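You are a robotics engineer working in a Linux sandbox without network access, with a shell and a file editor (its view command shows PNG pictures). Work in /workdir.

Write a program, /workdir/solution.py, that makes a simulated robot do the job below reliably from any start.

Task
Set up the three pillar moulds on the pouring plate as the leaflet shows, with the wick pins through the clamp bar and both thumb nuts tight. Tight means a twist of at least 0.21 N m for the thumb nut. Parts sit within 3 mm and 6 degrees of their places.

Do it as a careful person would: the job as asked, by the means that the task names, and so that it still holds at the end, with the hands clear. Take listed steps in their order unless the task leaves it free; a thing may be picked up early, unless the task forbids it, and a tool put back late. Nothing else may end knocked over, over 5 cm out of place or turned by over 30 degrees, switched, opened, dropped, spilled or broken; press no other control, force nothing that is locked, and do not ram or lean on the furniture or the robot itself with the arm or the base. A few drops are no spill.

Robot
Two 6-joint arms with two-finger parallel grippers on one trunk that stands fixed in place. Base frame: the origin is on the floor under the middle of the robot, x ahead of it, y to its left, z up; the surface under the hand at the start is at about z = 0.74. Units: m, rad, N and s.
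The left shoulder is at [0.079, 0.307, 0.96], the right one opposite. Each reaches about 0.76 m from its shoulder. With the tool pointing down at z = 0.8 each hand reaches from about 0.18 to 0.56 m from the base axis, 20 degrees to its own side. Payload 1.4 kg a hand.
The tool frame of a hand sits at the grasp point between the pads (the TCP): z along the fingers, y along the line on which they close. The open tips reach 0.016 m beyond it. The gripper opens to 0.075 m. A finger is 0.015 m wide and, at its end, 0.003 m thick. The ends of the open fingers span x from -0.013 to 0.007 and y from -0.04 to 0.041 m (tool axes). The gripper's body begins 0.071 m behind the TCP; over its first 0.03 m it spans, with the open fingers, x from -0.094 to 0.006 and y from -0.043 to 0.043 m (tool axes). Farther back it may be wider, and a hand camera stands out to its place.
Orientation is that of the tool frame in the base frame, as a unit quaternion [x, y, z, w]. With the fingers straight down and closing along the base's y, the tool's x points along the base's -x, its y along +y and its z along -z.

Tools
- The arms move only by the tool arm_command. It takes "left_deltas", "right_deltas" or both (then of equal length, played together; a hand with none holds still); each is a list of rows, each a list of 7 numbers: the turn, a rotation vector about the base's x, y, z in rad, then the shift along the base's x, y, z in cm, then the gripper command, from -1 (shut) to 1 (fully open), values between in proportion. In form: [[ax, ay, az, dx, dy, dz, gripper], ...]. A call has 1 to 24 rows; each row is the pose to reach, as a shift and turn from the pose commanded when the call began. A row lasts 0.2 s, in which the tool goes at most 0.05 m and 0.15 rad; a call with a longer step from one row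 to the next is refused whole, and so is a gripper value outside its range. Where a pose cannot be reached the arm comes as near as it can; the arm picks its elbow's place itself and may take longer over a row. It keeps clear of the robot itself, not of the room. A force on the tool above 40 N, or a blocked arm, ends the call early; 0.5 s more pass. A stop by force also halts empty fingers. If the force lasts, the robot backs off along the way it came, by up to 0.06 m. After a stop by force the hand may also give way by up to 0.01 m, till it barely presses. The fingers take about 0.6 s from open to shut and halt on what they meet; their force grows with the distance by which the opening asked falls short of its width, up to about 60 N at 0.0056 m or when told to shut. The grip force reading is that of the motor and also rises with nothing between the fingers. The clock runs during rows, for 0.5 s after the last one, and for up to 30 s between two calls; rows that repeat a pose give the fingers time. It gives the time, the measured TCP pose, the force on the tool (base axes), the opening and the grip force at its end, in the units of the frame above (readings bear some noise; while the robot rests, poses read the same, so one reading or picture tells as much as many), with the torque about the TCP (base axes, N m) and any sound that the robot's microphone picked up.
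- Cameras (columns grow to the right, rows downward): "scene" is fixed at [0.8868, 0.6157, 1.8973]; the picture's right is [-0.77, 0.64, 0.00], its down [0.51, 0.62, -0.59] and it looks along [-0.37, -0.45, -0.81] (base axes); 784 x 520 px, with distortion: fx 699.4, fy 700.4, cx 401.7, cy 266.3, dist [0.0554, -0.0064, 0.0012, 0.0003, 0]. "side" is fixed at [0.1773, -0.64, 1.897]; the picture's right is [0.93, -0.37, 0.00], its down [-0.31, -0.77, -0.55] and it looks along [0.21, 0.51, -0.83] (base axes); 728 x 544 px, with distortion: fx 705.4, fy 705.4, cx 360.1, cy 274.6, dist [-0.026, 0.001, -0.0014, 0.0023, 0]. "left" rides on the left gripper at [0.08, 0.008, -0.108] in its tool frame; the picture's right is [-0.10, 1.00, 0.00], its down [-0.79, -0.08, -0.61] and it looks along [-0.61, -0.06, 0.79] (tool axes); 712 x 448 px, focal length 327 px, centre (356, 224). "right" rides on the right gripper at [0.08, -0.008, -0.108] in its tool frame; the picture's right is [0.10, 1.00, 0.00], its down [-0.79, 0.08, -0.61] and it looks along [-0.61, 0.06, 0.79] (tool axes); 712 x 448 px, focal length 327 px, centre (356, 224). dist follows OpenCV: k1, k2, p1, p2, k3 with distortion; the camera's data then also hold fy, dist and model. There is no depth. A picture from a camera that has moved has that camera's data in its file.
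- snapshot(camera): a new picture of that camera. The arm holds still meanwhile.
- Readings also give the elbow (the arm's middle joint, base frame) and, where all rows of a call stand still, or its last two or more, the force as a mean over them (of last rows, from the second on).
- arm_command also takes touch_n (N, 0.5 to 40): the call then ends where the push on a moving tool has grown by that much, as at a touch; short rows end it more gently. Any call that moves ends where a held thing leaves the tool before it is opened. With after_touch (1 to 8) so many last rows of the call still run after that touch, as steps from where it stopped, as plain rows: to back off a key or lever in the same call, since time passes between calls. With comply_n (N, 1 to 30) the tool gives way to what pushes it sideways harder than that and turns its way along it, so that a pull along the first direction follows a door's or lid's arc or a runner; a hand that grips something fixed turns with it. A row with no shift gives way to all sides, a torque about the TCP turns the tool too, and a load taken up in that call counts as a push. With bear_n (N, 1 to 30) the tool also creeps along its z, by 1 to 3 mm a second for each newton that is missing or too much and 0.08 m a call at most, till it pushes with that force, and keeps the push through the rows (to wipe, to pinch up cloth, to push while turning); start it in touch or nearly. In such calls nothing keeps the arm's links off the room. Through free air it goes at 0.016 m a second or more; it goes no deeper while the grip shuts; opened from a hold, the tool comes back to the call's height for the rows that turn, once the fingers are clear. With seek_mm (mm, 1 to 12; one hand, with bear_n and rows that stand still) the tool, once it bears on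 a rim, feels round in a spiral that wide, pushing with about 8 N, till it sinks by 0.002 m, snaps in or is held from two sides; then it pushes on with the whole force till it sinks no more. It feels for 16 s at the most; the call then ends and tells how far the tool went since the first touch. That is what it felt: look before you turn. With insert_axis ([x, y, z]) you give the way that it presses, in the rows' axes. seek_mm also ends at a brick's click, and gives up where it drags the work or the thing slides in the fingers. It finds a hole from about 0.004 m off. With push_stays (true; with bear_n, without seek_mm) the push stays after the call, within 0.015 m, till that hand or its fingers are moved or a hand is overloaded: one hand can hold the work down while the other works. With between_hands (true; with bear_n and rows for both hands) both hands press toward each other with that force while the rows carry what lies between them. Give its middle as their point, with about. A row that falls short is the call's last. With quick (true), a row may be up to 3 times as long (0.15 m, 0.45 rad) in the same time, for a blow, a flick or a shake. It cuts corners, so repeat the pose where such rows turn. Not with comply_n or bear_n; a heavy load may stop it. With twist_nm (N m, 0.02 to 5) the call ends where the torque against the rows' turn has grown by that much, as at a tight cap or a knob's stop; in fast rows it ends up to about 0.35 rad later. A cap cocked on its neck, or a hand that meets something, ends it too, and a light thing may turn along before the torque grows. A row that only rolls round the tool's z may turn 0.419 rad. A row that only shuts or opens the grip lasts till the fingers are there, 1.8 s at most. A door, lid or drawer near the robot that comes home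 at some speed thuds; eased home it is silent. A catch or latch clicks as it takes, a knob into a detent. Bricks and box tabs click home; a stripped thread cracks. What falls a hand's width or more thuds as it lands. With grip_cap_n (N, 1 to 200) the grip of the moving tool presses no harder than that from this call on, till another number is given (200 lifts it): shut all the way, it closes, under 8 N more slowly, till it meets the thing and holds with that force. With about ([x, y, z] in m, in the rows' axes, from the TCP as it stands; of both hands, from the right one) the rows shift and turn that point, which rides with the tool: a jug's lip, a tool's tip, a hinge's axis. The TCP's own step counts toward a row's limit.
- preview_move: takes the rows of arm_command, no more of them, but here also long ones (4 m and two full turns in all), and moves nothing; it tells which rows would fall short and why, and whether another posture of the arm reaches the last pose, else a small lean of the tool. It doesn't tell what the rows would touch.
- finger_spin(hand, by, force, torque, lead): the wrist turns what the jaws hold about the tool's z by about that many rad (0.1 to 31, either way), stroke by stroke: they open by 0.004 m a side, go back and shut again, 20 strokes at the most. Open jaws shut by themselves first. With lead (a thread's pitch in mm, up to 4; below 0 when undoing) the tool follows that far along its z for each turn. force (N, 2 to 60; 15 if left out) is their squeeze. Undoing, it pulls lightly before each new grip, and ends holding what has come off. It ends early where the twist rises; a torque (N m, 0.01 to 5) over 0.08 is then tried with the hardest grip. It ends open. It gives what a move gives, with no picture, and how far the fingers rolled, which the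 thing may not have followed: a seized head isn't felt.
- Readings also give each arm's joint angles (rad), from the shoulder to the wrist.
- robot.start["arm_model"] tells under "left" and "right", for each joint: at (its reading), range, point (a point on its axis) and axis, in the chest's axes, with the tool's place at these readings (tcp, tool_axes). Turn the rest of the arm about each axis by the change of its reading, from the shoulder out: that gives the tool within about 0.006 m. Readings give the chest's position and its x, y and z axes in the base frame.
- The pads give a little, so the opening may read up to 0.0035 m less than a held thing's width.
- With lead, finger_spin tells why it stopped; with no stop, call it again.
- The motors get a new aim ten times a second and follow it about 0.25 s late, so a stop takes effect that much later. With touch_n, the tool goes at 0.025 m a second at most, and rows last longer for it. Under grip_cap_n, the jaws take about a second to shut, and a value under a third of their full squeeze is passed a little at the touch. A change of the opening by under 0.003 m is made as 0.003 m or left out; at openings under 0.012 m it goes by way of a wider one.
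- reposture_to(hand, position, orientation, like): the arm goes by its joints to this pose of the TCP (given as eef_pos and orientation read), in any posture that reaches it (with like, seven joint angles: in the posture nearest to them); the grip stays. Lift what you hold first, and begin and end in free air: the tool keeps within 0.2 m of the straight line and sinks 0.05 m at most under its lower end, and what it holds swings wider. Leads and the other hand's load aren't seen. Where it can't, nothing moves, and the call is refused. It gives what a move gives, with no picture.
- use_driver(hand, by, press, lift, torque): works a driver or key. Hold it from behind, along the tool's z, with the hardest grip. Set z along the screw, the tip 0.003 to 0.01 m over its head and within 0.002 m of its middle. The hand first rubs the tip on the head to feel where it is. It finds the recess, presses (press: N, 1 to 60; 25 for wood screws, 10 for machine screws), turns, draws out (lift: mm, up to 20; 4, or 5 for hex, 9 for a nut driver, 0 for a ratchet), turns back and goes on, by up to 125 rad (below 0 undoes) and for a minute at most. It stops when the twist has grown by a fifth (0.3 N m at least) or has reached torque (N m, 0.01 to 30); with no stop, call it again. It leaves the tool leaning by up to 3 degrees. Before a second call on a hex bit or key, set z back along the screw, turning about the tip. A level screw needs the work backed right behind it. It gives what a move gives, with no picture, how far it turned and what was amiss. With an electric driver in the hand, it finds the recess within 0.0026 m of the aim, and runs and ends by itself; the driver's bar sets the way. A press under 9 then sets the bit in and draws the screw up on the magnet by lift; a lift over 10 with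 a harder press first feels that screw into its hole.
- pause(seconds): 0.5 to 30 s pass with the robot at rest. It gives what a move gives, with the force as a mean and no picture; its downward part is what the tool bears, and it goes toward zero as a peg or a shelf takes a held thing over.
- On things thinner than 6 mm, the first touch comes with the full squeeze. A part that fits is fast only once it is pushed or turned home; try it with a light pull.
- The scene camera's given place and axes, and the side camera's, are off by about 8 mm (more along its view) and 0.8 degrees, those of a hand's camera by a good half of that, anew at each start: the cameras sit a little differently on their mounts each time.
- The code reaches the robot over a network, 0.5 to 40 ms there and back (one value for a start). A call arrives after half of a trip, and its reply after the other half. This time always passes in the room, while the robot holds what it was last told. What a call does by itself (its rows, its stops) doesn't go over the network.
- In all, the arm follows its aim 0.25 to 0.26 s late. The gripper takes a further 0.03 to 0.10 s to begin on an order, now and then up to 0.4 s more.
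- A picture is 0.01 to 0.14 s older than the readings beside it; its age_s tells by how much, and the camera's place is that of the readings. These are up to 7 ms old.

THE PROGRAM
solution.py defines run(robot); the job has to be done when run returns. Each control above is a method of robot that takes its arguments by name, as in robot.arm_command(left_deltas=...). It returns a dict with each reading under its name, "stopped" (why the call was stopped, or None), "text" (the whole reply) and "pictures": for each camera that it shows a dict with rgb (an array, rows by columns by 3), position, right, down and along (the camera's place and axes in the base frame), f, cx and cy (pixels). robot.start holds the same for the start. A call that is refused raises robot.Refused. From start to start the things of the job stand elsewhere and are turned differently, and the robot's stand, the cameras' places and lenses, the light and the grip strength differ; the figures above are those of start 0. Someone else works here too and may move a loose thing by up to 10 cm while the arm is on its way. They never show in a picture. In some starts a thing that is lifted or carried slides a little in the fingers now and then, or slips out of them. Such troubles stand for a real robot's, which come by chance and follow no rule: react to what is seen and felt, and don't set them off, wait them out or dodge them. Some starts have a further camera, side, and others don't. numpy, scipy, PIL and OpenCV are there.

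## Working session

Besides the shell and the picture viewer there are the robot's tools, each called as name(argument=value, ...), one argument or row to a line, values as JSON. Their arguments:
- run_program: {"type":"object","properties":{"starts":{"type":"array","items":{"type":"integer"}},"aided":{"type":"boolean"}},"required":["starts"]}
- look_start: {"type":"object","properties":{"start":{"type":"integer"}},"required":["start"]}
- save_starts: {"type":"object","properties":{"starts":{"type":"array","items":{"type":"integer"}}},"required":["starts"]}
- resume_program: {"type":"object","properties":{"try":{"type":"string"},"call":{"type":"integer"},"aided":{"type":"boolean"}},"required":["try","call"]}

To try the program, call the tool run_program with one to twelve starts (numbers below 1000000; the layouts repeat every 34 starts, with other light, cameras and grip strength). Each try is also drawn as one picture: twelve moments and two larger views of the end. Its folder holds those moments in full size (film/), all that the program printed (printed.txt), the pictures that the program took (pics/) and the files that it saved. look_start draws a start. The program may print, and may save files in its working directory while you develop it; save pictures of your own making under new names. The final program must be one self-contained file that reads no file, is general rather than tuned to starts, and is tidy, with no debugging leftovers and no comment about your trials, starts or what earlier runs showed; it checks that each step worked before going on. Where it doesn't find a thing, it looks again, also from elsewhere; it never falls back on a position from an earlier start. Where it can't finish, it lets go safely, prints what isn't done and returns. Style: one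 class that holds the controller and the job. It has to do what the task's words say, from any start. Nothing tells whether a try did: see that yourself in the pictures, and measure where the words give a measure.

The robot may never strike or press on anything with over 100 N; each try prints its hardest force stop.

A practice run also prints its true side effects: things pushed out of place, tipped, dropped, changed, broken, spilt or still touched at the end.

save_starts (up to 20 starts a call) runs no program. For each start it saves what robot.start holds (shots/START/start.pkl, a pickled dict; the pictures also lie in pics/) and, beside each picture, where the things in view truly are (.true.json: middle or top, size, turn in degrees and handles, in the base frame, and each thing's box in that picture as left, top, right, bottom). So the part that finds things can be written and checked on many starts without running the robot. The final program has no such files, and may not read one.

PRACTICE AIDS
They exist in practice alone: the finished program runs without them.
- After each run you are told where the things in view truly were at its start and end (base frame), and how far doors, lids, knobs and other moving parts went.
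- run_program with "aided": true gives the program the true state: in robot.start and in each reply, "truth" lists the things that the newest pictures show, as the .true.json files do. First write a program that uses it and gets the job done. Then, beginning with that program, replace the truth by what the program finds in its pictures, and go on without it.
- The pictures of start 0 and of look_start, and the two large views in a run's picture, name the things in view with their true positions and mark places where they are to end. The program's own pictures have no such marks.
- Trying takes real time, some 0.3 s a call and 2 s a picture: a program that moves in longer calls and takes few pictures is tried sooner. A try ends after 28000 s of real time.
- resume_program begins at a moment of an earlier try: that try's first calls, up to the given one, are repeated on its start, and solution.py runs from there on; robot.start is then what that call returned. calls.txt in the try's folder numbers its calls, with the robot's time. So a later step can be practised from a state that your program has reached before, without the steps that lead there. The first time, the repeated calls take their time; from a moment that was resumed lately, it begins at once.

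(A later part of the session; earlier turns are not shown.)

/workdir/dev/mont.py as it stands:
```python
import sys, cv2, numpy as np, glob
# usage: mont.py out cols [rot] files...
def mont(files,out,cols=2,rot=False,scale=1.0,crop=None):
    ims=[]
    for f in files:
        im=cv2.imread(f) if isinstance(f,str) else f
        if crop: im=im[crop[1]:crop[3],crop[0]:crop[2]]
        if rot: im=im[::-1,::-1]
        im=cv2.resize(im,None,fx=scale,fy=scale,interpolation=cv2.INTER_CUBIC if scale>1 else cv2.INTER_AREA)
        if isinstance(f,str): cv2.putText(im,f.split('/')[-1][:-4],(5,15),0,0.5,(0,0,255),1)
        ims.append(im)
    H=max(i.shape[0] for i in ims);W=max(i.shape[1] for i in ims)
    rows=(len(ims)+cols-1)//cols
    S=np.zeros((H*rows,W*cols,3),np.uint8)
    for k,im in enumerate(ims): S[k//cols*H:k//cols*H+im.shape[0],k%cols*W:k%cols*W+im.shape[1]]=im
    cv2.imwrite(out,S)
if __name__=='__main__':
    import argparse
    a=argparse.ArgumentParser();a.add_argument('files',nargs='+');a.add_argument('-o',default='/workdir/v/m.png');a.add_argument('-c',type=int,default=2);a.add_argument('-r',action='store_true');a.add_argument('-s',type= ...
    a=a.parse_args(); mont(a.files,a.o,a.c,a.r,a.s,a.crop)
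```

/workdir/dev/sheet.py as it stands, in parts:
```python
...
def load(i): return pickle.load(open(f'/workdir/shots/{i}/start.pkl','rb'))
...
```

```bash
cd /workdir; ls -la . dev runs; cat dev/vis0.py
```

```text
.:
total 40
drwxr-xr-x  8 agent agent 4096 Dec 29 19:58 .
drwxr-xr-x 22 root  root  4096 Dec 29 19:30 ..
drwxr-xr-x  2 agent agent 4096 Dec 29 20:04 dev
drwxr-xr-x  2 agent agent 4096 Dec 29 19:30 pics
drwxr-xr-x  8 agent agent 4096 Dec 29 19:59 runs
drwxr-xr-x 36 agent agent 4096 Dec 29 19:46 shots
-rw-r--r--  1 agent agent 7391 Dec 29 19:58 solution.py
drwxr-xr-x  3 agent agent 4096 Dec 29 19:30 start0
drwxr-xr-x  2 agent agent 4096 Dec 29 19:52 v

dev:
total 196528
drwxr-xr-x 2 agent agent      4096 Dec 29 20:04 .
drwxr-xr-x 8 agent agent      4096 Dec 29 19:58 ..
-rw-r--r-- 1 agent agent      1254 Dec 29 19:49 armcls.txt
-rw-r--r-- 1 agent agent      2594 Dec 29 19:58 base.py
-rw-r--r-- 1 agent agent 201171887 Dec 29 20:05 fit8.pkl
-rw-r--r-- 1 agent agent      2060 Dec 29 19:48 kin.py
-rw-r--r-- 1 agent agent      1181 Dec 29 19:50 mont.py
-rw-r--r-- 1 agent agent       953 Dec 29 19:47 sheet.py
-rw-r--r-- 1 agent agent       608 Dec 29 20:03 t1.py
-rw-r--r-- 1 agent agent      1803 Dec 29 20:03 t2.py
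-rw-r--r-- 1 agent agent      1786 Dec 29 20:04 t3.py
-rw-r--r-- 1 agent agent       787 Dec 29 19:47 tab.py
-rw-r--r-- 1 agent agent       822 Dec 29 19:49 tri.py
-rw-r--r-- 1 agent agent      9710 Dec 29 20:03 vis0.py
-rw-r--r-- 1 agent agent       666 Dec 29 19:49 ws.py
-rw-r--r-- 1 agent agent       746 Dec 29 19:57 zoom.py

runs:
total 32
drwxr-xr-x 8 agent agent 4096 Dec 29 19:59 .
drwxr-xr-x 8 agent agent 4096 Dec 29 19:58 ..
drwxr-xr-x 3 agent agent 4096 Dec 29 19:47 003_start7
drwxr-xr-x 4 agent agent 4096 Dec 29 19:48 004_start0
drwxr-xr-x 4 agent agent 4096 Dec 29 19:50 005_start0
drwxr-xr-x 4 agent agent 4096 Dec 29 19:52 006_start0
drwxr-xr-x 4 agent agent 4096 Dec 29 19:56 007_start21
drwxr-xr-x 4 agent agent 4096 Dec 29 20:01 008_start21
import numpy as np, cv2, pickle
from types import SimpleNamespace as NS
from scipy.spatial.transform import Rotation as Rot
np.set_printoptions(precision=2,suppress=True,linewidth=220)
def pose(p=(0,0,0),R=None,yaw=0.):
    T=np.eye(4); T[:3,3]=p; T[:3,:3]=Rot.from_rotvec([0,0,yaw]).as_matrix() if R is None else R; return T
def inv(T): return pose(-T[:3,:3].T@T[:3,3],T[:3,:3].T)
def put(T,P): return P@T[:3,:3].T+T[:3,3]
def twist(x): return pose(x[:3],Rot.from_rotvec(x[3:]).as_matrix())
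def normals(n):
    k=n or 24; a=(np.arange(k)+(0 if k==4 else .5))*2*np.pi/k
    return np.c_[np.cos(a),np.sin(a)]
def corners(n,a):
    N=normals(n); h=np.resize(a,len(N)); return np.array([np.linalg.solve(N[[i-1,i]],h[[i-1,i]]) for i in range(len(N))])
def prism(n,a,z0,z1,cx=0,grow=0):
    N=normals(n); h=np.resize(a,len(N))+N[:,0]*cx+grow
    return np.vstack([np.c_[N,0*h,h],[0,0,1,z1+grow],[0,0,-1,grow-z0]])
def seg(a,b,step):
    L=np.linalg.norm(b-a); k=max(2,int(L/step)); t=(np.arange(k)+.5)/k
    return np.c_[a+t[:,None]*(b-a),np.tile((b-a)/L,(k,1))]
def ring(n,a,z,cx=0,step=2.):
    if n==0:
        k=max(12,int(2*np.pi*a/step)); t=np.arange(k)*2*np.pi/k
        return np.c_[cx+a*np.cos(t),a*np.sin(t),np.full(k,z),-np.sin(t),np.cos(t),0*t]
    C=np.c_[corners(n,a)+[cx,0],np.full(n,z)]
    return np.vstack([seg(C[i-1],C[i],step) for i in range(n)])
def posts(n,a,z0,z1,cx=0,step=2.):
    return np.vstack([seg(np.r_[c,z0],np.r_[c,z1],step) for c in corners(n,a)+[cx,0]])
def shape(rings,walls,solids,step=2.):
    E=[];G=[];rods=[]
    for i,(n,a,z,cx) in enumerate(rings):
        e=ring(n,a,z,cx,step if np.max(a)<100 else 2*step); E.append(e); G+= [i]*len(e)
    for i,(n,a,z0,z1,cx) in enumerate(walls):
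        if n: e=posts(n,a,z0,z1,cx,step); E.append(e); G+=[100+i]*len(e)
        else: rods.append((a,z0,z1,cx,100+i))
    S=[(prism(n,a,z0,z1,cx,-.35),None if hole is None else prism(n,hole[0],hole[1],z1+1,cx,.35)) for n,a,z0,z1,cx,hole in solids]
    return NS(E=np.vstack(E),G=np.array(G),rods=rods,S=S,rings=rings,walls=walls,step=step)
def samples(sh,eye):
    E=[sh.E];G=[sh.G]
    for a,z0,z1,cx,g in sh.rods:
        d=eye[:2]-[cx,0]; L=np.linalg.norm(d)
        if L>a*1.05:
            for s in (-1,1):
                t=np.arctan2(d[1],d[0])+s*np.arccos(a/L); c=[cx+a*np.cos(t),a*np.sin(t)]
                e=seg(np.r_[c,z0],np.r_[c,z1],sh.step); E.append(e); G.append([g]*len(e))
    return np.vstack(E),np.concatenate(G)
def span(pl,P,eye):
    a=P@pl[:,:3].T-pl[:,3]; b=pl[:,:3]@eye-pl[:,3]; d=b-a
    t=-a/np.where(np.abs(d)<1e-9,1e-9,d)
    return np.maximum(np.where(d<0,t,0).max(1),0),np.minimum(np.where(d>=0,t,1).min(1),1)
def hidden(sh,P,eye):
    H=np.zeros(len(P),bool)
    for o,c in sh.S:
        t0,t1=span(o,P,eye); h=t1>t0
        if c is not None and h.any():
            s0,s1=span(c,P[h],eye); h[h]=(s0>t0[h]+1e-6)|(s1<t1[h]-1e-6)
        H|=h
    return H
def seal(n,a,ab,ar,c=1.5,hf=12,hr=12):
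    return shape([(n,a,0,0),(n,a,hf,0),(n,ab,hf,0),(n,ab,20-c,0),(n,ab-c,20,0),(n,ar+c,20,0),(n,ar,20-c,0),(n,ar,hr,0)],[(n,a,0,hf,0),(n,ab,hf,20-c,0)],
      [(n,a,0,hf,0,None),(n,ab,hf,20-c,0,(ar,hr)),(n,ab-c,20-c,20,0,(ar+c,hr))])
def tube(n,a,t=2.5):
    return shape([(n,a,0,0),(n,a,85,0),(n,a-t,85,0)],[(n,a,0,85,0)],[(n,a,0,85,0,(a-t,-1))])
def plate(px=72,sx=130,h=12,hp=3,cl=.75,w=3,c=1.2):
    R=[(4,(150,45),0,0),(4,(150,45),h,0)];W=[(4,(150,45),0,h,0)];S=[(4,(150,45),0,h,0,None)]
    for n,a,x in ((6,26,-px),(0,28,0),(4,24,px)):
        R+=[(n,a+cl+w,h,x),(n,a+cl+w,h+hp,x),(n,a+cl+c,h+hp,x),(n,a+cl,h+hp-c,x),(n,a+cl,h,x)]
        S+=[(n,a+cl+w,h,h+hp-c,x,(a+cl,0)),(n,a+cl+w,h+hp-c,h+hp,x,(a+cl+c,0))]
    for x in (-sx,sx):
        R+=[(0,4,h,x),(0,2.9,142.5,x)];W+=[(0,4,h,118,x),(0,4,118,140,x)];S+=[(0,4,h,140.5,x,None),(0,2.9,140,142.5,x,None)]
    return shape(R,W,S)
def shapes():
    return {'pouring plate':plate(),'round seal':seal(0,28,21.75,12.75),'hexagon seal':seal(6,26,19.75,12.75),'square seal':seal(4,24,17.75,12.75),
 'round mould tube':tube(0,25),'hexagon mould tube':tube(6,23),'square mould tube':tube(4,21),
 'wick pin':shape([(0,12,0,0),(0,12,2,0),(0,1.5,108,0)],[(0,1.5,2,108,0)],[(0,12,0,2,0,None),(0,1.5,2,108,0,None)]),
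 'clamp bar':shape([(4,(150,11),0,0),(4,(150,11),12,0),(0,4.75,12,-130),(0,4.75,12,130),(0,2.75,12,-72),(0,2.75,12,0),(0,2.75,12,72)],[(4,(150,11),0,12,0)],[(4,(150,11),0,12,0,None)]),
 'nylon collar':shape([(0,11,0,0),(0,11,9,0),(0,5.6,9,0),(0,4.5,7.9,0)],[(0,11,0,9,0)],[(0,11,0,7.9,0,(4.5,-1)),(0,11,7.9,9,0,(5.6,-1))]),
 'thumb nut':shape([(12,14,5,0),(12,14,14,0),(12,13,15,0),(0,4,15,0),(0,9,0,0)],[(12,14,5,14,0)],[(12,14,5,14,0,None),(12,13,14,15,0,None),(0,9,0,5,0,None)]),
 'board':shape([(4,(380,160),0,0)],[],[],3.)}
F=327.3; C0=np.array([355.5,223.5])
def project(P): return F*P[:,:2]/np.maximum(P[:,2:],1)+C0
def picture(p):
    T=pose(1000*np.array(p['position']),np.c_[p['right'],p['down'],p['along']]); u,_,v=np.linalg.svd(T[:3,:3]); T[:3,:3]=u@v
    return NS(rgb=p['rgb'],img=cv2.GaussianBlur(p['rgb'].astype(np.float32),(0,0),.5),T=T)
def hand_mask(side,w=75,cam=None):
    m=np.zeros((448,712),np.uint8); s=1 if side=='left' else -1
    r=np.array([-.0972*s,.9953,0]); al=np.array([-.6097,-.0595*s,.7904]); Tc=pose([80,8*s,-108] if cam is None else cam,np.c_[r,np.cross(al,r),al])
    for k in (-1,1):
        P=np.array([[x,k*(w/2+y),z] for x,y,z in ((6,0,16),(6,3,16),(-7,0,16),(-7,3,16),(6,25,-60),(6,0,-60),(-95,0,-56),(6,25,-100),(-95,0,-100))])
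        cv2.fillConvexPoly(m,cv2.convexHull(project(put(inv(Tc),P)).astype(np.int32)),1)
    m[int(project(put(inv(Tc),np.array([[5.,0,-62]])))[0,1]):,60:650]=1
    return cv2.dilate(m,np.ones((3,3),np.uint8),iterations=22 if cam is None else 4)>0
def edges(pic,items,k,mask,reach):
    """candidate edges of item k; items: list of (shape, T object->camera)"""
    sh,T=items[k]; E,G=samples(sh,inv(T)[:3,3]); P=put(T,E[:,:3]); uv=project(P)
    ok=(P[:,2]>20)&(uv[:,0]>3)&(uv[:,0]<708)&(uv[:,1]>3)&(uv[:,1]<444)
    ok[ok]=~mask[uv[ok,1].astype(int),uv[ok,0].astype(int)]
    for s2,T2 in items:
        if ok.any(): Ti=inv(T2); ok[ok]=~hidden(s2,put(Ti,P[ok]),Ti[:3,3])
    E,G,P,uv=E[ok],G[ok],P[ok],uv[ok]
    t=project(P+.1*E[:,3:]@T[:3,:3].T)-uv; L=np.linalg.norm(t,axis=1); t/=np.maximum(L,1e-9)[:,None]; n=np.c_[-t[:,1],t[:,0]]
    if not len(P): return NS(E=E,G=G,uv=uv,n=n,d=np.zeros((0,4)),s=np.zeros((0,4)),w=L)
    o=np.arange(-reach-1,reach+1.01,.5)
    prof=0
    for a in (-1,0,1):
        g=(uv[:,None]+o[None,:,None]*n[:,None]+a*t[:,None]).astype(np.float32)
        prof=prof+cv2.remap(pic.img,g[...,0],g[...,1],cv2.INTER_CUBIC,borderMode=cv2.BORDER_REPLICATE)/3
    g=np.linalg.norm(prof[:,2:]-prof[:,:-2],axis=2); a,b,c=g[:,:-2],g[:,1:-1],g[:,2:]
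    peak=np.where((b>a)&(b>=c),b,0); d=o[2:-2]+.25*(a-c)/np.minimum(a-2*b+c,-1e-6)
    i=np.argsort(-peak,1)[:,:4]
    return NS(E=E,G=G,uv=uv,n=n,d=np.take_along_axis(d,i,1),s=np.take_along_axis(peak,i,1),w=np.minimum(L*10*sh.step/3,1))
def match(e,uv,sigma):
    r=e.d-((uv-e.uv)*e.n).sum(1)[:,None]
    q=e.s**2/(e.s**2+12**2)*np.exp(-.5*(r/sigma)**2)*(e.s>4)
    tot=q.sum(1); return (q*r).sum(1)/np.maximum(tot,1e-9),tot/(tot+.3)*e.w
def dpix(P,n):
    return F/P[:,2:]*np.c_[n,-(n*P[:,:2]).sum(1)/P[:,2]]
def fit_cam(pic,T,things,mask,sig=(4,3,2,1.5,1,.7,.7),prior=(10,.05)):
    T0=T
    for sigma in sig:
        items=[(s,inv(T)@W) for s,W in things]
        es=[edges(pic,items,k,mask,int(2.5*sigma+1)) for k in range(len(items))]
        for it in range(3):
            x=np.r_[(inv(T0)@T)[:3,3],Rot.from_matrix((inv(T0)@T)[:3,:3]).as_rotvec()]
            H=np.diag(1/np.repeat(prior,3)**2); g=-H@x; sw=0;sn=0
            for e,(s,W) in zip(es,things):
                if not len(e.E): continue
                P=put(inv(T)@W,e.E[:,:3]); r,w=match(e,project(P),sigma); D=dpix(P,e.n); J=-np.c_[D,np.cross(P,D)]
                H+=J.T@(J*w[:,None])/sigma**2/4; g+=J.T@(w*r)/sigma**2/4; sw+=w.sum(); sn+=e.w.sum()
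            T=T@twist(np.linalg.solve(H,g))
    return T,sw/max(sn,1),es,H
def draw(pic,T,things,mask,s=2,box=None):
    im=cv2.resize(pic.rgb[...,::-1],None,fx=s,fy=s,interpolation=cv2.INTER_CUBIC).copy()
    items=[(sh,inv(T)@W) for sh,W in things]
    for k in range(len(items)):
        e=edges(pic,items,k,mask,2)
        for u in e.uv: cv2.circle(im,tuple(((u+.5)*s*16-8).astype(int)),12 if s>2 else 8,(0,0,255),-1,cv2.LINE_AA,4)
    if box: im=im[box[1]*s:box[3]*s,box[0]*s:box[2]*s]
    return im[::-1,::-1]
def world(truth,SH):
    out=[]
    for t in truth:
        if t['name'] in SH: out.append((t['name'],pose(1000*np.r_[t['centre'][:2],.751],yaw=np.radians(t['yaw']))))
    return out
def oriented(pic,blur):
    gx=cv2.Sobel(pic.img,cv2.CV_32F,1,0,ksize=3)/8; gy=cv2.Sobel(pic.img,cv2.CV_32F,0,1,ksize=3)/8
    xx,xy,yy=(gx*gx).sum(2),(gx*gy).sum(2),(gy*gy).sum(2); tot=xx+yy; out=[]
    for k in range(8):
        a=k*np.pi/4
        out.append(cv2.GaussianBlur(((xx-yy)*np.cos(a)+2*xy*np.sin(a))/(tot+10**2),(0,0),blur))
    return np.array(out)
def coarse(pic,T,things,mask,R=36,top=4):
    items=[(s,inv(T)@W) for s,W in things]; es=[edges(pic,items,k,mask,1) for k in range(len(items))]
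    uv=np.vstack([e.uv for e in es]).round().astype(int); n=np.vstack([e.n for e in es]); w=np.concatenate([e.w for e in es])
    O=np.pad(oriented(pic,2.5)*~mask,((0,0),(R,R),(R,R))); b=np.round(np.arctan2(n[:,1],n[:,0])*8/np.pi).astype(int)%8
    S=np.zeros((2*R+1,2*R+1),np.float32)
    for (u,v),k,ww in zip(uv,b,w): S+=ww*O[k,v:v+2*R+1,u:u+2*R+1]
    pk=np.argwhere(S==cv2.dilate(S,np.ones((7,7)))); pk=pk[np.argsort(-S[pk[:,0],pk[:,1]])][:top]
    return [T@twist(np.array([0,0,0,(v-R)/F,-(u-R)/F,0])/1.15) for v,u in pk]
```

```bash
cd /workdir; cat dev/base.py dev/armcls.txt; cat dev/t2.py; cat dev/t3.py
```

```text
import numpy as np, cv2, pickle, time
from scipy.spatial.transform import Rotation as Rot
DOWN=np.array([[-1.,0,0],[0,1,0],[0,0,-1]])
def rz(a): return Rot.from_rotvec([0,0,a]).as_matrix()
def ry(a): return Rot.from_rotvec([0,a,0]).as_matrix()
def rx(a): return Rot.from_rotvec([a,0,0]).as_matrix()
def ori(tilt,yaw,roll=0): return rz(np.radians(yaw))@ry(-np.radians(tilt))@rz(np.radians(roll))@DOWN
class B:
    def __init__(s, robot):
        s.r=robot; s.last=robot.start; s.log=[]
        s.p={h:np.array(s.last[h+'_eef_pos']) for h in ('left','right')}
        s.R={h:Rot.from_quat(s.last[h+'_orientation']).as_matrix() for h in ('left','right')}
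        s.g={'left':1.,'right':1.}
        s.A={h:Arm(robot.start['arm_model'][h],np.array(robot.start['chest position'])) for h in ('left','right')}
    def meas(s,h):
        return np.array(s.last[h+'_eef_pos']), Rot.from_quat(s.last[h+'_orientation']).as_matrix()
    def move(s,h,p=None,R=None,g=None,step=0.03,rstep=0.12,hold=0,quiet=False,**kw):
        p=s.p[h] if p is None else np.array(p,float); R=s.R[h] if R is None else R
        g=s.g[h] if g is None else g
        while True:
            d=p-s.p[h]; w=Rot.from_matrix(R@s.R[h].T).as_rotvec()
            n=max(1,int(np.ceil(max(np.linalg.norm(d)/step,np.linalg.norm(w)/rstep))))
            m=min(n,24-hold)
            rows=[list(w*(i+1)/n)+list(100*d*(i+1)/n)+[g] for i in range(m)]
            rows+= [rows[-1]]*hold
            s.last=s.r.arm_command(**{h+'_deltas':[[float(x) for x in r] for r in rows]},**kw)
            s.p[h]=s.p[h]+d*m/n; s.R[h]=Rot.from_rotvec(w*m/n).as_matrix()@s.R[h]; s.g[h]=g
            mp,mR=s.meas(h)
            s.log.append((h,s.p[h].copy(),s.R[h].copy(),s.last))
            ex={k:v for k,v in s.last.items() if k not in s.r.start and 'allow' not in k and 'mean' not in k}
            if not quiet or ex: print(h,'cmd',np.round(s.p[h],4),'err mm',np.round(1000*(mp-s.p[h]),1),'deg',np.round(np.degrees(Rot.from_matrix(mR@s.R[h].T).as_rotvec()),1),'F',s.last[h+'_ft_force'],s.last['stopped'],ex)
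            if any('reach' in k for k in ex): s.p[h],s.R[h]=mp,mR; return s.last
            if m==n or s.last['stopped']: return s.last
    def go(s,h,p,tilt,yaw,roll=0,snap=True,**kw):
        R=ori(tilt,yaw,roll)
        q,e=s.A[h].ik(np.array(p),R)
        if e>1e-3: print('unreachable',p,tilt,yaw); return
        s.move(h,p,R,hold=2,**kw)
        if snap: s.snap(h)
    def snap(s,c):
        r=s.r.snapshot(camera=c); s.log.append((c,None,None,r)); return r
    def dump(s):
        pickle.dump((s.r.start,s.log),open('log.pkl','wb'))
class Arm:
    def __init__(s,m,chest):
        k=[0,1,3,4,5,6]
        s.at=np.array(m['at'])[k]; s.rng=np.array(m['range'])[k]; s.pt=np.array(m['point'])[k]+chest; s.ax=np.array(m['axis'])[k]
        s.ax/=np.linalg.norm(s.ax,axis=1)[:,None]
        s.tcp=np.array(m['tcp'])+chest; s.R0=np.array(m['tool_axes']).T
        u,_,v=np.linalg.svd(s.R0); s.R0=u@v
    def fk(s,q,full=False):
        R=np.eye(3); t=np.zeros(3); P=[];A=[]
        for i in range(6):
            P.append(R@s.pt[i]+t); A.append(R@s.ax[i])
            Ri=Rot.from_rotvec(s.ax[i]*(q[i]-s.at[i])).as_matrix()
            t=t+R@(s.pt[i]-Ri@s.pt[i]); R=R@Ri
        p=R@s.tcp+t; Rt=R@s.R0
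        if full: return p,Rt,np.array(P),np.array(A)
        return p,Rt
    def ik(s,p,R,q0=None,margin=0.0,it=40):
        q=(s.at if q0 is None else q0).copy()
        for _ in range(it):
            pp,RR,P,A=s.fk(q,True)
            e=np.r_[p-pp,0.2*Rot.from_matrix(R@RR.T).as_rotvec()]
            if np.linalg.norm(e)<1e-5: break
            J=np.vstack([np.cross(A,pp-P).T,0.2*A.T])
            dq=np.linalg.solve(J.T@J+1e-5*np.eye(6),J.T@e)
            dq*=min(1,0.4/np.abs(dq).max())
            q=np.clip(q+dq,s.rng[:,0]+margin,s.rng[:,1]-margin)
        return q,np.linalg.norm(e)
import sys; sys.path.insert(0,'/workdir/dev')
from vis0 import *
from mont import mont
import time
LAY={'pouring plate':[(0,0)],'board':[(0,-60)],'round seal':[(-230,-160)],'hexagon seal':[(-230,-60)],'square seal':[(-230,40)],'wick pin':[(-320,-160),(-320,-60),(-320,40)],
'hexagon mould tube':[(230,-160)],'square mould tube':[(230,-60)],'round mould tube':[(230,40)],'nylon collar':[(320,-160),(320,-95)],'thumb nut':[(320,-25),(320,45)],'clamp bar':[(0,-150)]}
def layout(truth):
    A=[];B=[]
    for n,L in LAY.items():
        if n in('board','clamp bar','wick pin','nylon collar','thumb nut'): continue
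        for t in truth:
            if t['name']==n: A.append(complex(*L[0])); B.append(1000*complex(*t['centre'][:2]))
    A=np.array(A);B=np.array(B); r=((B-B.mean())*np.conj(A-A.mean())).sum(); r/=abs(r); c=B.mean()-r*A.mean()
    P=pose([c.real,c.imag,751],yaw=np.angle(r))
    return [(n,P@pose([*x,0])) for n,L in LAY.items() for x in L]
if __name__=='__main__':
    s0,log=pickle.load(open('/workdir/runs/008_start21/log.pkl','rb'))
    SH=shapes(); W=layout(s0['truth'])
    out=[];k=0;last={}
    for i,(h,p,R,r) in enumerate(log):
        if p is not None: last[h]=(p,R,r); continue
        Wk=[(n,T) for n,T in W if k<17 or n!='clamp bar']; things=[(SH[n],T) for n,T in Wk]
        pic=picture(r['pictures'][h]); m=hand_mask(h); t0=time.time()
        res=[fit_cam(pic,T,things,m,sig=(6,4,3,2,1.5,1)) for T in coarse(pic,pic.T,things,m,top=3)]
        T,sc,es,H=max(res,key=lambda r:r[1]); d=inv(pic.T)@T
        print(k,h,np.round([r[1] for r in res],2),d[:3,3],np.degrees(Rot.from_matrix(d[:3,:3]).as_rotvec()),round(time.time()-t0,1),flush=True)
        out.append(dict(k=k,h=h,T=T,W=Wk,pic=pic,sc=sc,last=last[h])); k+=1
    pickle.dump(out,open('/workdir/dev/fit8.pkl','wb'))
import sys; sys.path.insert(0,'/workdir/dev')
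from vis0 import *
D=pickle.load(open('/workdir/dev/fit8.pkl','rb')); SH=shapes()
acc={}
for d in D:
    things=[(SH[n],T) for n,T in d['W']]; m=hand_mask(d['h'])
    d['T'],sc,es,H=fit_cam(d['pic'],d['T'],things,m,sig=(1,.7,.7),prior=(10,.05)); d['sc']=sc
    items=[(s,inv(d['T'])@W) for s,W in things]
    for k,(n,W) in enumerate(d['W']):
        e=edges(d['pic'],items,k,m,5); T=items[k][1]
        if not len(e.E): continue
        P=put(T,e.E[:,:3]); Dp=dpix(P,e.n)@T[:3,:3]
        for g in np.unique(e.G):
            i=(e.G==g)&(P[:,2]<(200 if n!='board' else 500))
            if not i.any(): continue
            sh=SH[n]; cx=sh.rings[g][3] if g<100 else sh.walls[g-100][4]
            rad=e.E[i,:2]-[cx,0]
            if g<100: t=e.E[i,3:5]; out=np.c_[t[:,1],-t[:,0]]; out*=np.sign((out*rad).sum(1))[:,None]
            else: out=rad/np.linalg.norm(rad,axis=1)[:,None]
            J=np.c_[(Dp[i,:2]*out).sum(1),Dp[i,2],Dp[i,0]]
            acc.setdefault((n,g),[]).append((J,e.d[i],e.s[i],e.w[i]))
pickle.dump(D,open('/workdir/dev/fit8.pkl','wb'))
print('mean score',np.mean([d['sc'] for d in D]))
for (n,g),L in acc.items():
    J,dd,s,w=[np.concatenate(x) for x in zip(*L)]; x=np.zeros(3)
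    for sig in (1.2,1,.8,.6,.5,.5,.5,.5,.5,.5):
        r=dd-(J@x)[:,None]; q=s**2/(s**2+144)*np.exp(-.5*(r/sig)**2)*(s>4); t=q.sum(1); r=(q*r).sum(1)/np.maximum(t,1e-9); ww=w*t/(t+.3)
        H=J.T@(J*ww[:,None])+np.eye(3)*3; x+=np.linalg.solve(H,J.T@(ww*r)-3*x)
    sh=SH[n]; desc=sh.rings[g] if g<100 else ('wall',)+sh.walls[g-100]
    print(f"{n:20s} {str(desc):34s} da,dz,dx {x}  +- {np.sqrt(np.diag(np.linalg.inv(H)))}  N {len(w)} in {ww.sum()/w.sum():.2f} str {np.median((q*s).sum(1)[t>.1]/t[t>.1]) if (t>.1).any() else 0:.0f}")
```

```bash
cd /workdir; python3 - <<'E'
import pickle
s=pickle.load(open('shots/21/start.pkl','rb'))
print(s.keys())
import json
t=json.load(open('shots/21/pics/000_scene.true.json'))
print(type(t))
for x in (t if isinstance(t,list) else t['things']): print(x)
print(s['arm_model']['left'])
E
ls shots/21/pics; tail -30 runs/008_start21/printed.txt; cat dev/zoom.py dev/mont.py
```

```text
dict_keys(['stopped', 'text', 'time_s', 'left_eef_pos', 'left_orientation', 'left_ft_force', 'left_wrist_torque', 'left_width', 'left_finger_force', 'left_joint angles', 'left_elbow', 'right_eef_pos', 'right_orientation', 'right_ft_force', 'right_wrist_torque', 'right_width', 'right_finger_force', 'right_joint angles', 'right_elbow', 'chest position', 'chest axes', 'pictures', 'arm_model'])
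<class 'dict'>
{'name': 'pouring plate', 'centre': [0.455, 0.129, 0.822], 'size': [0.3, 0.09, 0.143], 'yaw': -89.0, 'tilt': 0, 'foot_top_z': [0.751, 0.893], 'box': [426, 175, 556, 370]}
{'name': 'hexagon seal', 'centre': [0.391, 0.358, 0.761], 'size': [0.06, 0.052, 0.02], 'yaw': -89.0, 'tilt': 0, 'foot_top_z': [0.751, 0.771], 'box': [498, 197, 530, 220]}
{'name': 'wick pin', 'centre': [0.49, 0.45, 0.805], 'size': [0.024, 0.024, 0.108], 'yaw': -89.0, 'tilt': 0, 'foot_top_z': [0.751, 0.859], 'box': [575, 151, 594, 206]}
{'name': 'hexagon mould tube', 'centre': [0.3, -0.104, 0.793], 'size': [0.053, 0.046, 0.085], 'yaw': -89.0, 'tilt': 0, 'foot_top_z': [0.751, 0.836], 'box': [301, 297, 346, 367]}
{'name': 'round seal', 'centre': [0.291, 0.356, 0.761], 'size': [0.056, 0.056, 0.02], 'yaw': -89.0, 'tilt': 0, 'foot_top_z': [0.751, 0.771], 'box': [450, 183, 480, 205]}
{'name': 'wick pin', 'centre': [0.39, 0.448, 0.805], 'size': [0.024, 0.024, 0.108], 'yaw': -89.0, 'tilt': 0, 'foot_top_z': [0.751, 0.859], 'box': [524, 139, 539, 192]}
{'name': 'round mould tube', 'centre': [0.5, -0.1, 0.793], 'size': [0.05, 0.05, 0.085], 'yaw': -89.0, 'tilt': 0, 'foot_top_z': [0.751, 0.836], 'box': [437, 349, 482, 428]}
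{'name': 'square seal', 'centre': [0.491, 0.36, 0.761], 'size': [0.048, 0.048, 0.02], 'yaw': -89.0, 'tilt': 0, 'foot_top_z': [0.751, 0.771], 'box': [549, 210, 586, 237]}
{'name': 'wick pin', 'centre': [0.29, 0.446, 0.805], 'size': [0.024, 0.024, 0.108], 'yaw': -89.0, 'tilt': 0, 'foot_top_z': [0.751, 0.859], 'box': [477, 127, 490, 180]}
{'name': 'square mould tube', 'centre': [0.4, -0.102, 0.793], 'size': [0.042, 0.042, 0.085], 'yaw': -89.0, 'tilt': 0, 'foot_top_z': [0.751, 0.836], 'box': [363, 319, 410, 398]}
{'name': 'clamp bar', 'centre': [0.305, 0.126, 0.757], 'size': [0.3, 0.022, 0.012], 'yaw': -89.0, 'tilt': 0, 'foot_top_z': [0.751, 0.763], 'box': [356, 213, 457, 323]}
{'name': 'nylon collar', 'centre': [0.301, -0.194, 0.755], 'size': [0.022, 0.022, 0.009], 'yaw': -89.0, 'tilt': 0, 'foot_top_z': [0.751, 0.76], 'box': [276, 388, 294, 406]}
{'name': 'nylon collar', 'centre': [0.366, -0.193, 0.755], 'size': [0.022, 0.022, 0.009], 'yaw': -89.0, 'tilt': 0, 'foot_top_z': [0.751, 0.76], 'box': [318, 409, 336, 428]}
{'name': 'thumb nut', 'centre': [0.436, -0.191, 0.758], 'size': [0.029, 0.029, 0.015], 'yaw': -89.0, 'tilt': 0, 'foot_top_z': [0.751, 0.766], 'box': [362, 427, 387, 453]}
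{'name': 'thumb nut', 'centre': [0.506, -0.19, 0.758], 'size': [0.029, 0.029, 0.015], 'yaw': -89.0, 'tilt': 0, 'foot_top_z': [0.751, 0.766], 'box': [415, 451, 440, 480]}
{'name': 'lavender pane', 'centre': [0.553, 0.62, 0.807], 'size': [0.087, 0.003, 0.112], 'yaw': -90.0, 'tilt': 0, 'foot_top_z': [0.751, 0.863], 'box': [632, 111, 659, 181]}
{'at': [-0.49934, 0.09913, 0.0, 1.76016, 1.27723, 1.58109, -0.49532], 'range': [[-2.58309, 3.01942], [-1.53589, 2.05949], [0.0, 0.0], [0.03491, 3.05433], [-1.53589, 1.53589], [0.03491, 3.10669], [-2.05949, 2.05949]], 'point': [[0.06, 0.3, -0.0409], [0.0776, 0.3096, 0.0], [0.0776, 0.3096, 0.0], [0.1005, 0.3221, 0.2627], [0.3217, 0.4427, 0.2505], [0.3567, 0.4618, 0.1767], [0.322, 0.4433, 0.1412]], 'axis': [[0.0, 0.0, -1.0], [-0.4789, 0.8779, 0.0], [0.0, 0.0, 0.0], [-0.4789, 0.8779, 0.0], [-0.4789, 0.8779, 0.0], [0.8779, 0.4789, 0.005], [0.0006, -0.0115, 0.9999]], 'slides': [False, False, False, False, False, False, False], 'tcp': [0.2779, 0.4447, 0.0102], 'tool_axes': [[-1.0, -0.0042, 0.0006], [-0.0042, 0.9999, 0.0115], [-0.0006, 0.0115, -0.9999]]}
000_left.json
000_left.png
000_left.true.json
000_right.json
000_right.png
000_right.true.json
000_scene.json
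000_scene.png
000_scene.true.json
000_side.json
000_side.png
000_side.true.json
skip [0.455 0.054 0.765] 75 -10
look [0.455 0.054 0.765] 0.23 55 -20
look [0.455 0.054 0.765] 0.195 35 -10
look [0.305 0.226 0.757] 0.16 70 0
look [0.305 0.226 0.757] 0.155 50 -30
look [0.305 0.126 0.757] 0.16 70 -20
look [0.305 0.126 0.757] 0.155 60 -80
look [0.455 0.259 0.88 ] 0.06 15 0
look [0.455 0.259 0.88 ] 0.07 45 0
look [0.455 0.129 0.765] 0.3 65 -20
look [0.455 0.279 0.765] 0.3 60 0
look [0.355 0.379 0.765] 0.3 70 10
look [0.455 0.129 0.765] 0.25 55 -60
look [0.455 0.329 0.765] 0.29 55 40
look [ 0.3   -0.104  0.833] 0.11 70 10
look [ 0.3   -0.104  0.833] 0.105 45 20
skip [ 0.4   -0.102  0.833] 70 10
look [ 0.4   -0.102  0.833] 0.11 45 20
skip [ 0.5   -0.1    0.833] 70 10
look [ 0.5   -0.1    0.833] 0.08 45 20
look [ 0.366 -0.193  0.755] 0.16 70 -10
look [ 0.366 -0.193  0.755] 0.155 45 -20
look [ 0.366 -0.193  0.755] 0.15 28 -20
look [ 0.436 -0.191  0.758] 0.16 70 -10
look [ 0.436 -0.191  0.758] 0.15 45 -20
look [ 0.436 -0.191  0.758] 0.255 28 -20
skip [0.455 0.129 0.765] 55 40
look [ 0.455 -0.071  0.765] 0.3 65 20
look [ 0.355 -0.121  0.765] 0.3 70 -10
look [0.455 0.029 0.765] 0.25 55 70
import cv2, numpy as np
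def zoom(f,box,s,gamma=1.0,grid=20):
    im=cv2.imread(f) if isinstance(f,str) else f
    im=(255*(im/255.)**gamma).astype(np.uint8)
    x0,y0,x1,y1=box
    z=cv2.resize(im[y0:y1,x0:x1],None,fx=s,fy=s,interpolation=cv2.INTER_CUBIC)
    if grid:
        for x in range((x0+grid-1)//grid*grid,x1,grid):
            X=int((x-x0+0.5)*s); cv2.line(z,(X,0),(X,8),(0,0,255),1); cv2.putText(z,str(x),(X-12,20),0,0.35,(0,0,255),1)
            for y in range((y0+grid-1)//grid*grid,y1,grid): cv2.circle(z,(X,int((y-y0+0.5)*s)),1,(0,0,255),-1)
        for y in range((y0+grid-1)//grid*grid,y1,grid):
            Y=int((y-y0+0.5)*s); cv2.line(z,(0,Y),(8,Y),(0,0,255),1); cv2.putText(z,str(y),(10,Y+4),0,0.35,(0,0,255),1)
    return z
import sys, cv2, numpy as np, glob
# usage: mont.py out cols [rot] files...
def mont(files,out,cols=2,rot=False,scale=1.0,crop=None):
    ims=[]
    for f in files:
        im=cv2.imread(f) if isinstance(f,str) else f
        if crop: im=im[crop[1]:crop[3],crop[0]:crop[2]]
        if rot: im=im[::-1,::-1]
        im=cv2.resize(im,None,fx=scale,fy=scale,interpolation=cv2.INTER_CUBIC if scale>1 else cv2.INTER_AREA)
        if isinstance(f,str): cv2.putText(im,f.split('/')[-1][:-4],(5,15),0,0.5,(0,0,255),1)
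        ims.append(im)
    H=max(i.shape[0] for i in ims);W=max(i.shape[1] for i in ims)
    rows=(len(ims)+cols-1)//cols
    S=np.zeros((H*rows,W*cols,3),np.uint8)
    for k,im in enumerate(ims): S[k//cols*H:k//cols*H+im.shape[0],k%cols*W:k%cols*W+im.shape[1]]=im
    cv2.imwrite(out,S)
if __name__=='__main__':
    import argparse
    a=argparse.ArgumentParser();a.add_argument('files',nargs='+');a.add_argument('-o',default='/workdir/v/m.png');a.add_argument('-c',type=int,default=2);a.add_argument('-r',action='store_true');a.add_argument('-s',type=float,default=1);a.add_argument('--crop',type=int,nargs=4)
    a=a.parse_args(); mont(a.files,a.o,a.c,a.r,a.s,a.crop)
```

View /workdir/start0/pics/000_scene.png

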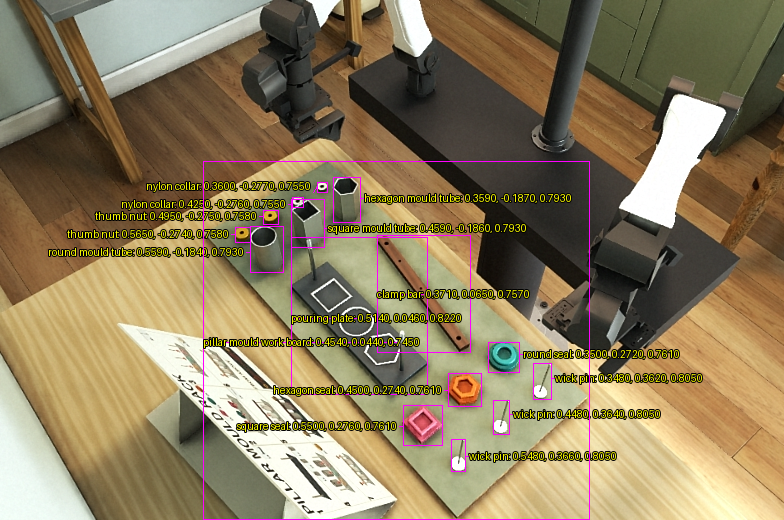

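```bash
cd /workdir; ls runs/008_start21/pics | grep png | tr '\n' ' '; python3 dev/mont.py -r -o v/m.png -c 2 -s 1 $(ls runs/008_start21/pics/*.png | grep -v -e scene -e side | sed -n '12p;14p;15p;22p;23p;27p')
```

```text
000_left.png 000_right.png 000_scene.png 000_side.png 004_left.png 009_left.png 014_left.png 019_left.png 024_left.png 029_left.png 034_left.png 039_left.png 044_left.png 049_left.png 054_left.png 059_left.png 063_left.png 068_left.png 073_left.png 078_left.png 083_left.png 088_left.png 093_left.png 098_left.png 103_left.png 108_left.png 112_left.png 117_left.png 122_left.png 126_left.png 131_left.png 136_left.png 139_left.png 144_right.png 148_right.png 153_right.png 157_right.png 162_right.png 166_right.png 171_right.png 176_right.png 180_right.png 185_right.png 189_right.png 193_right.png 198_right.png 
```

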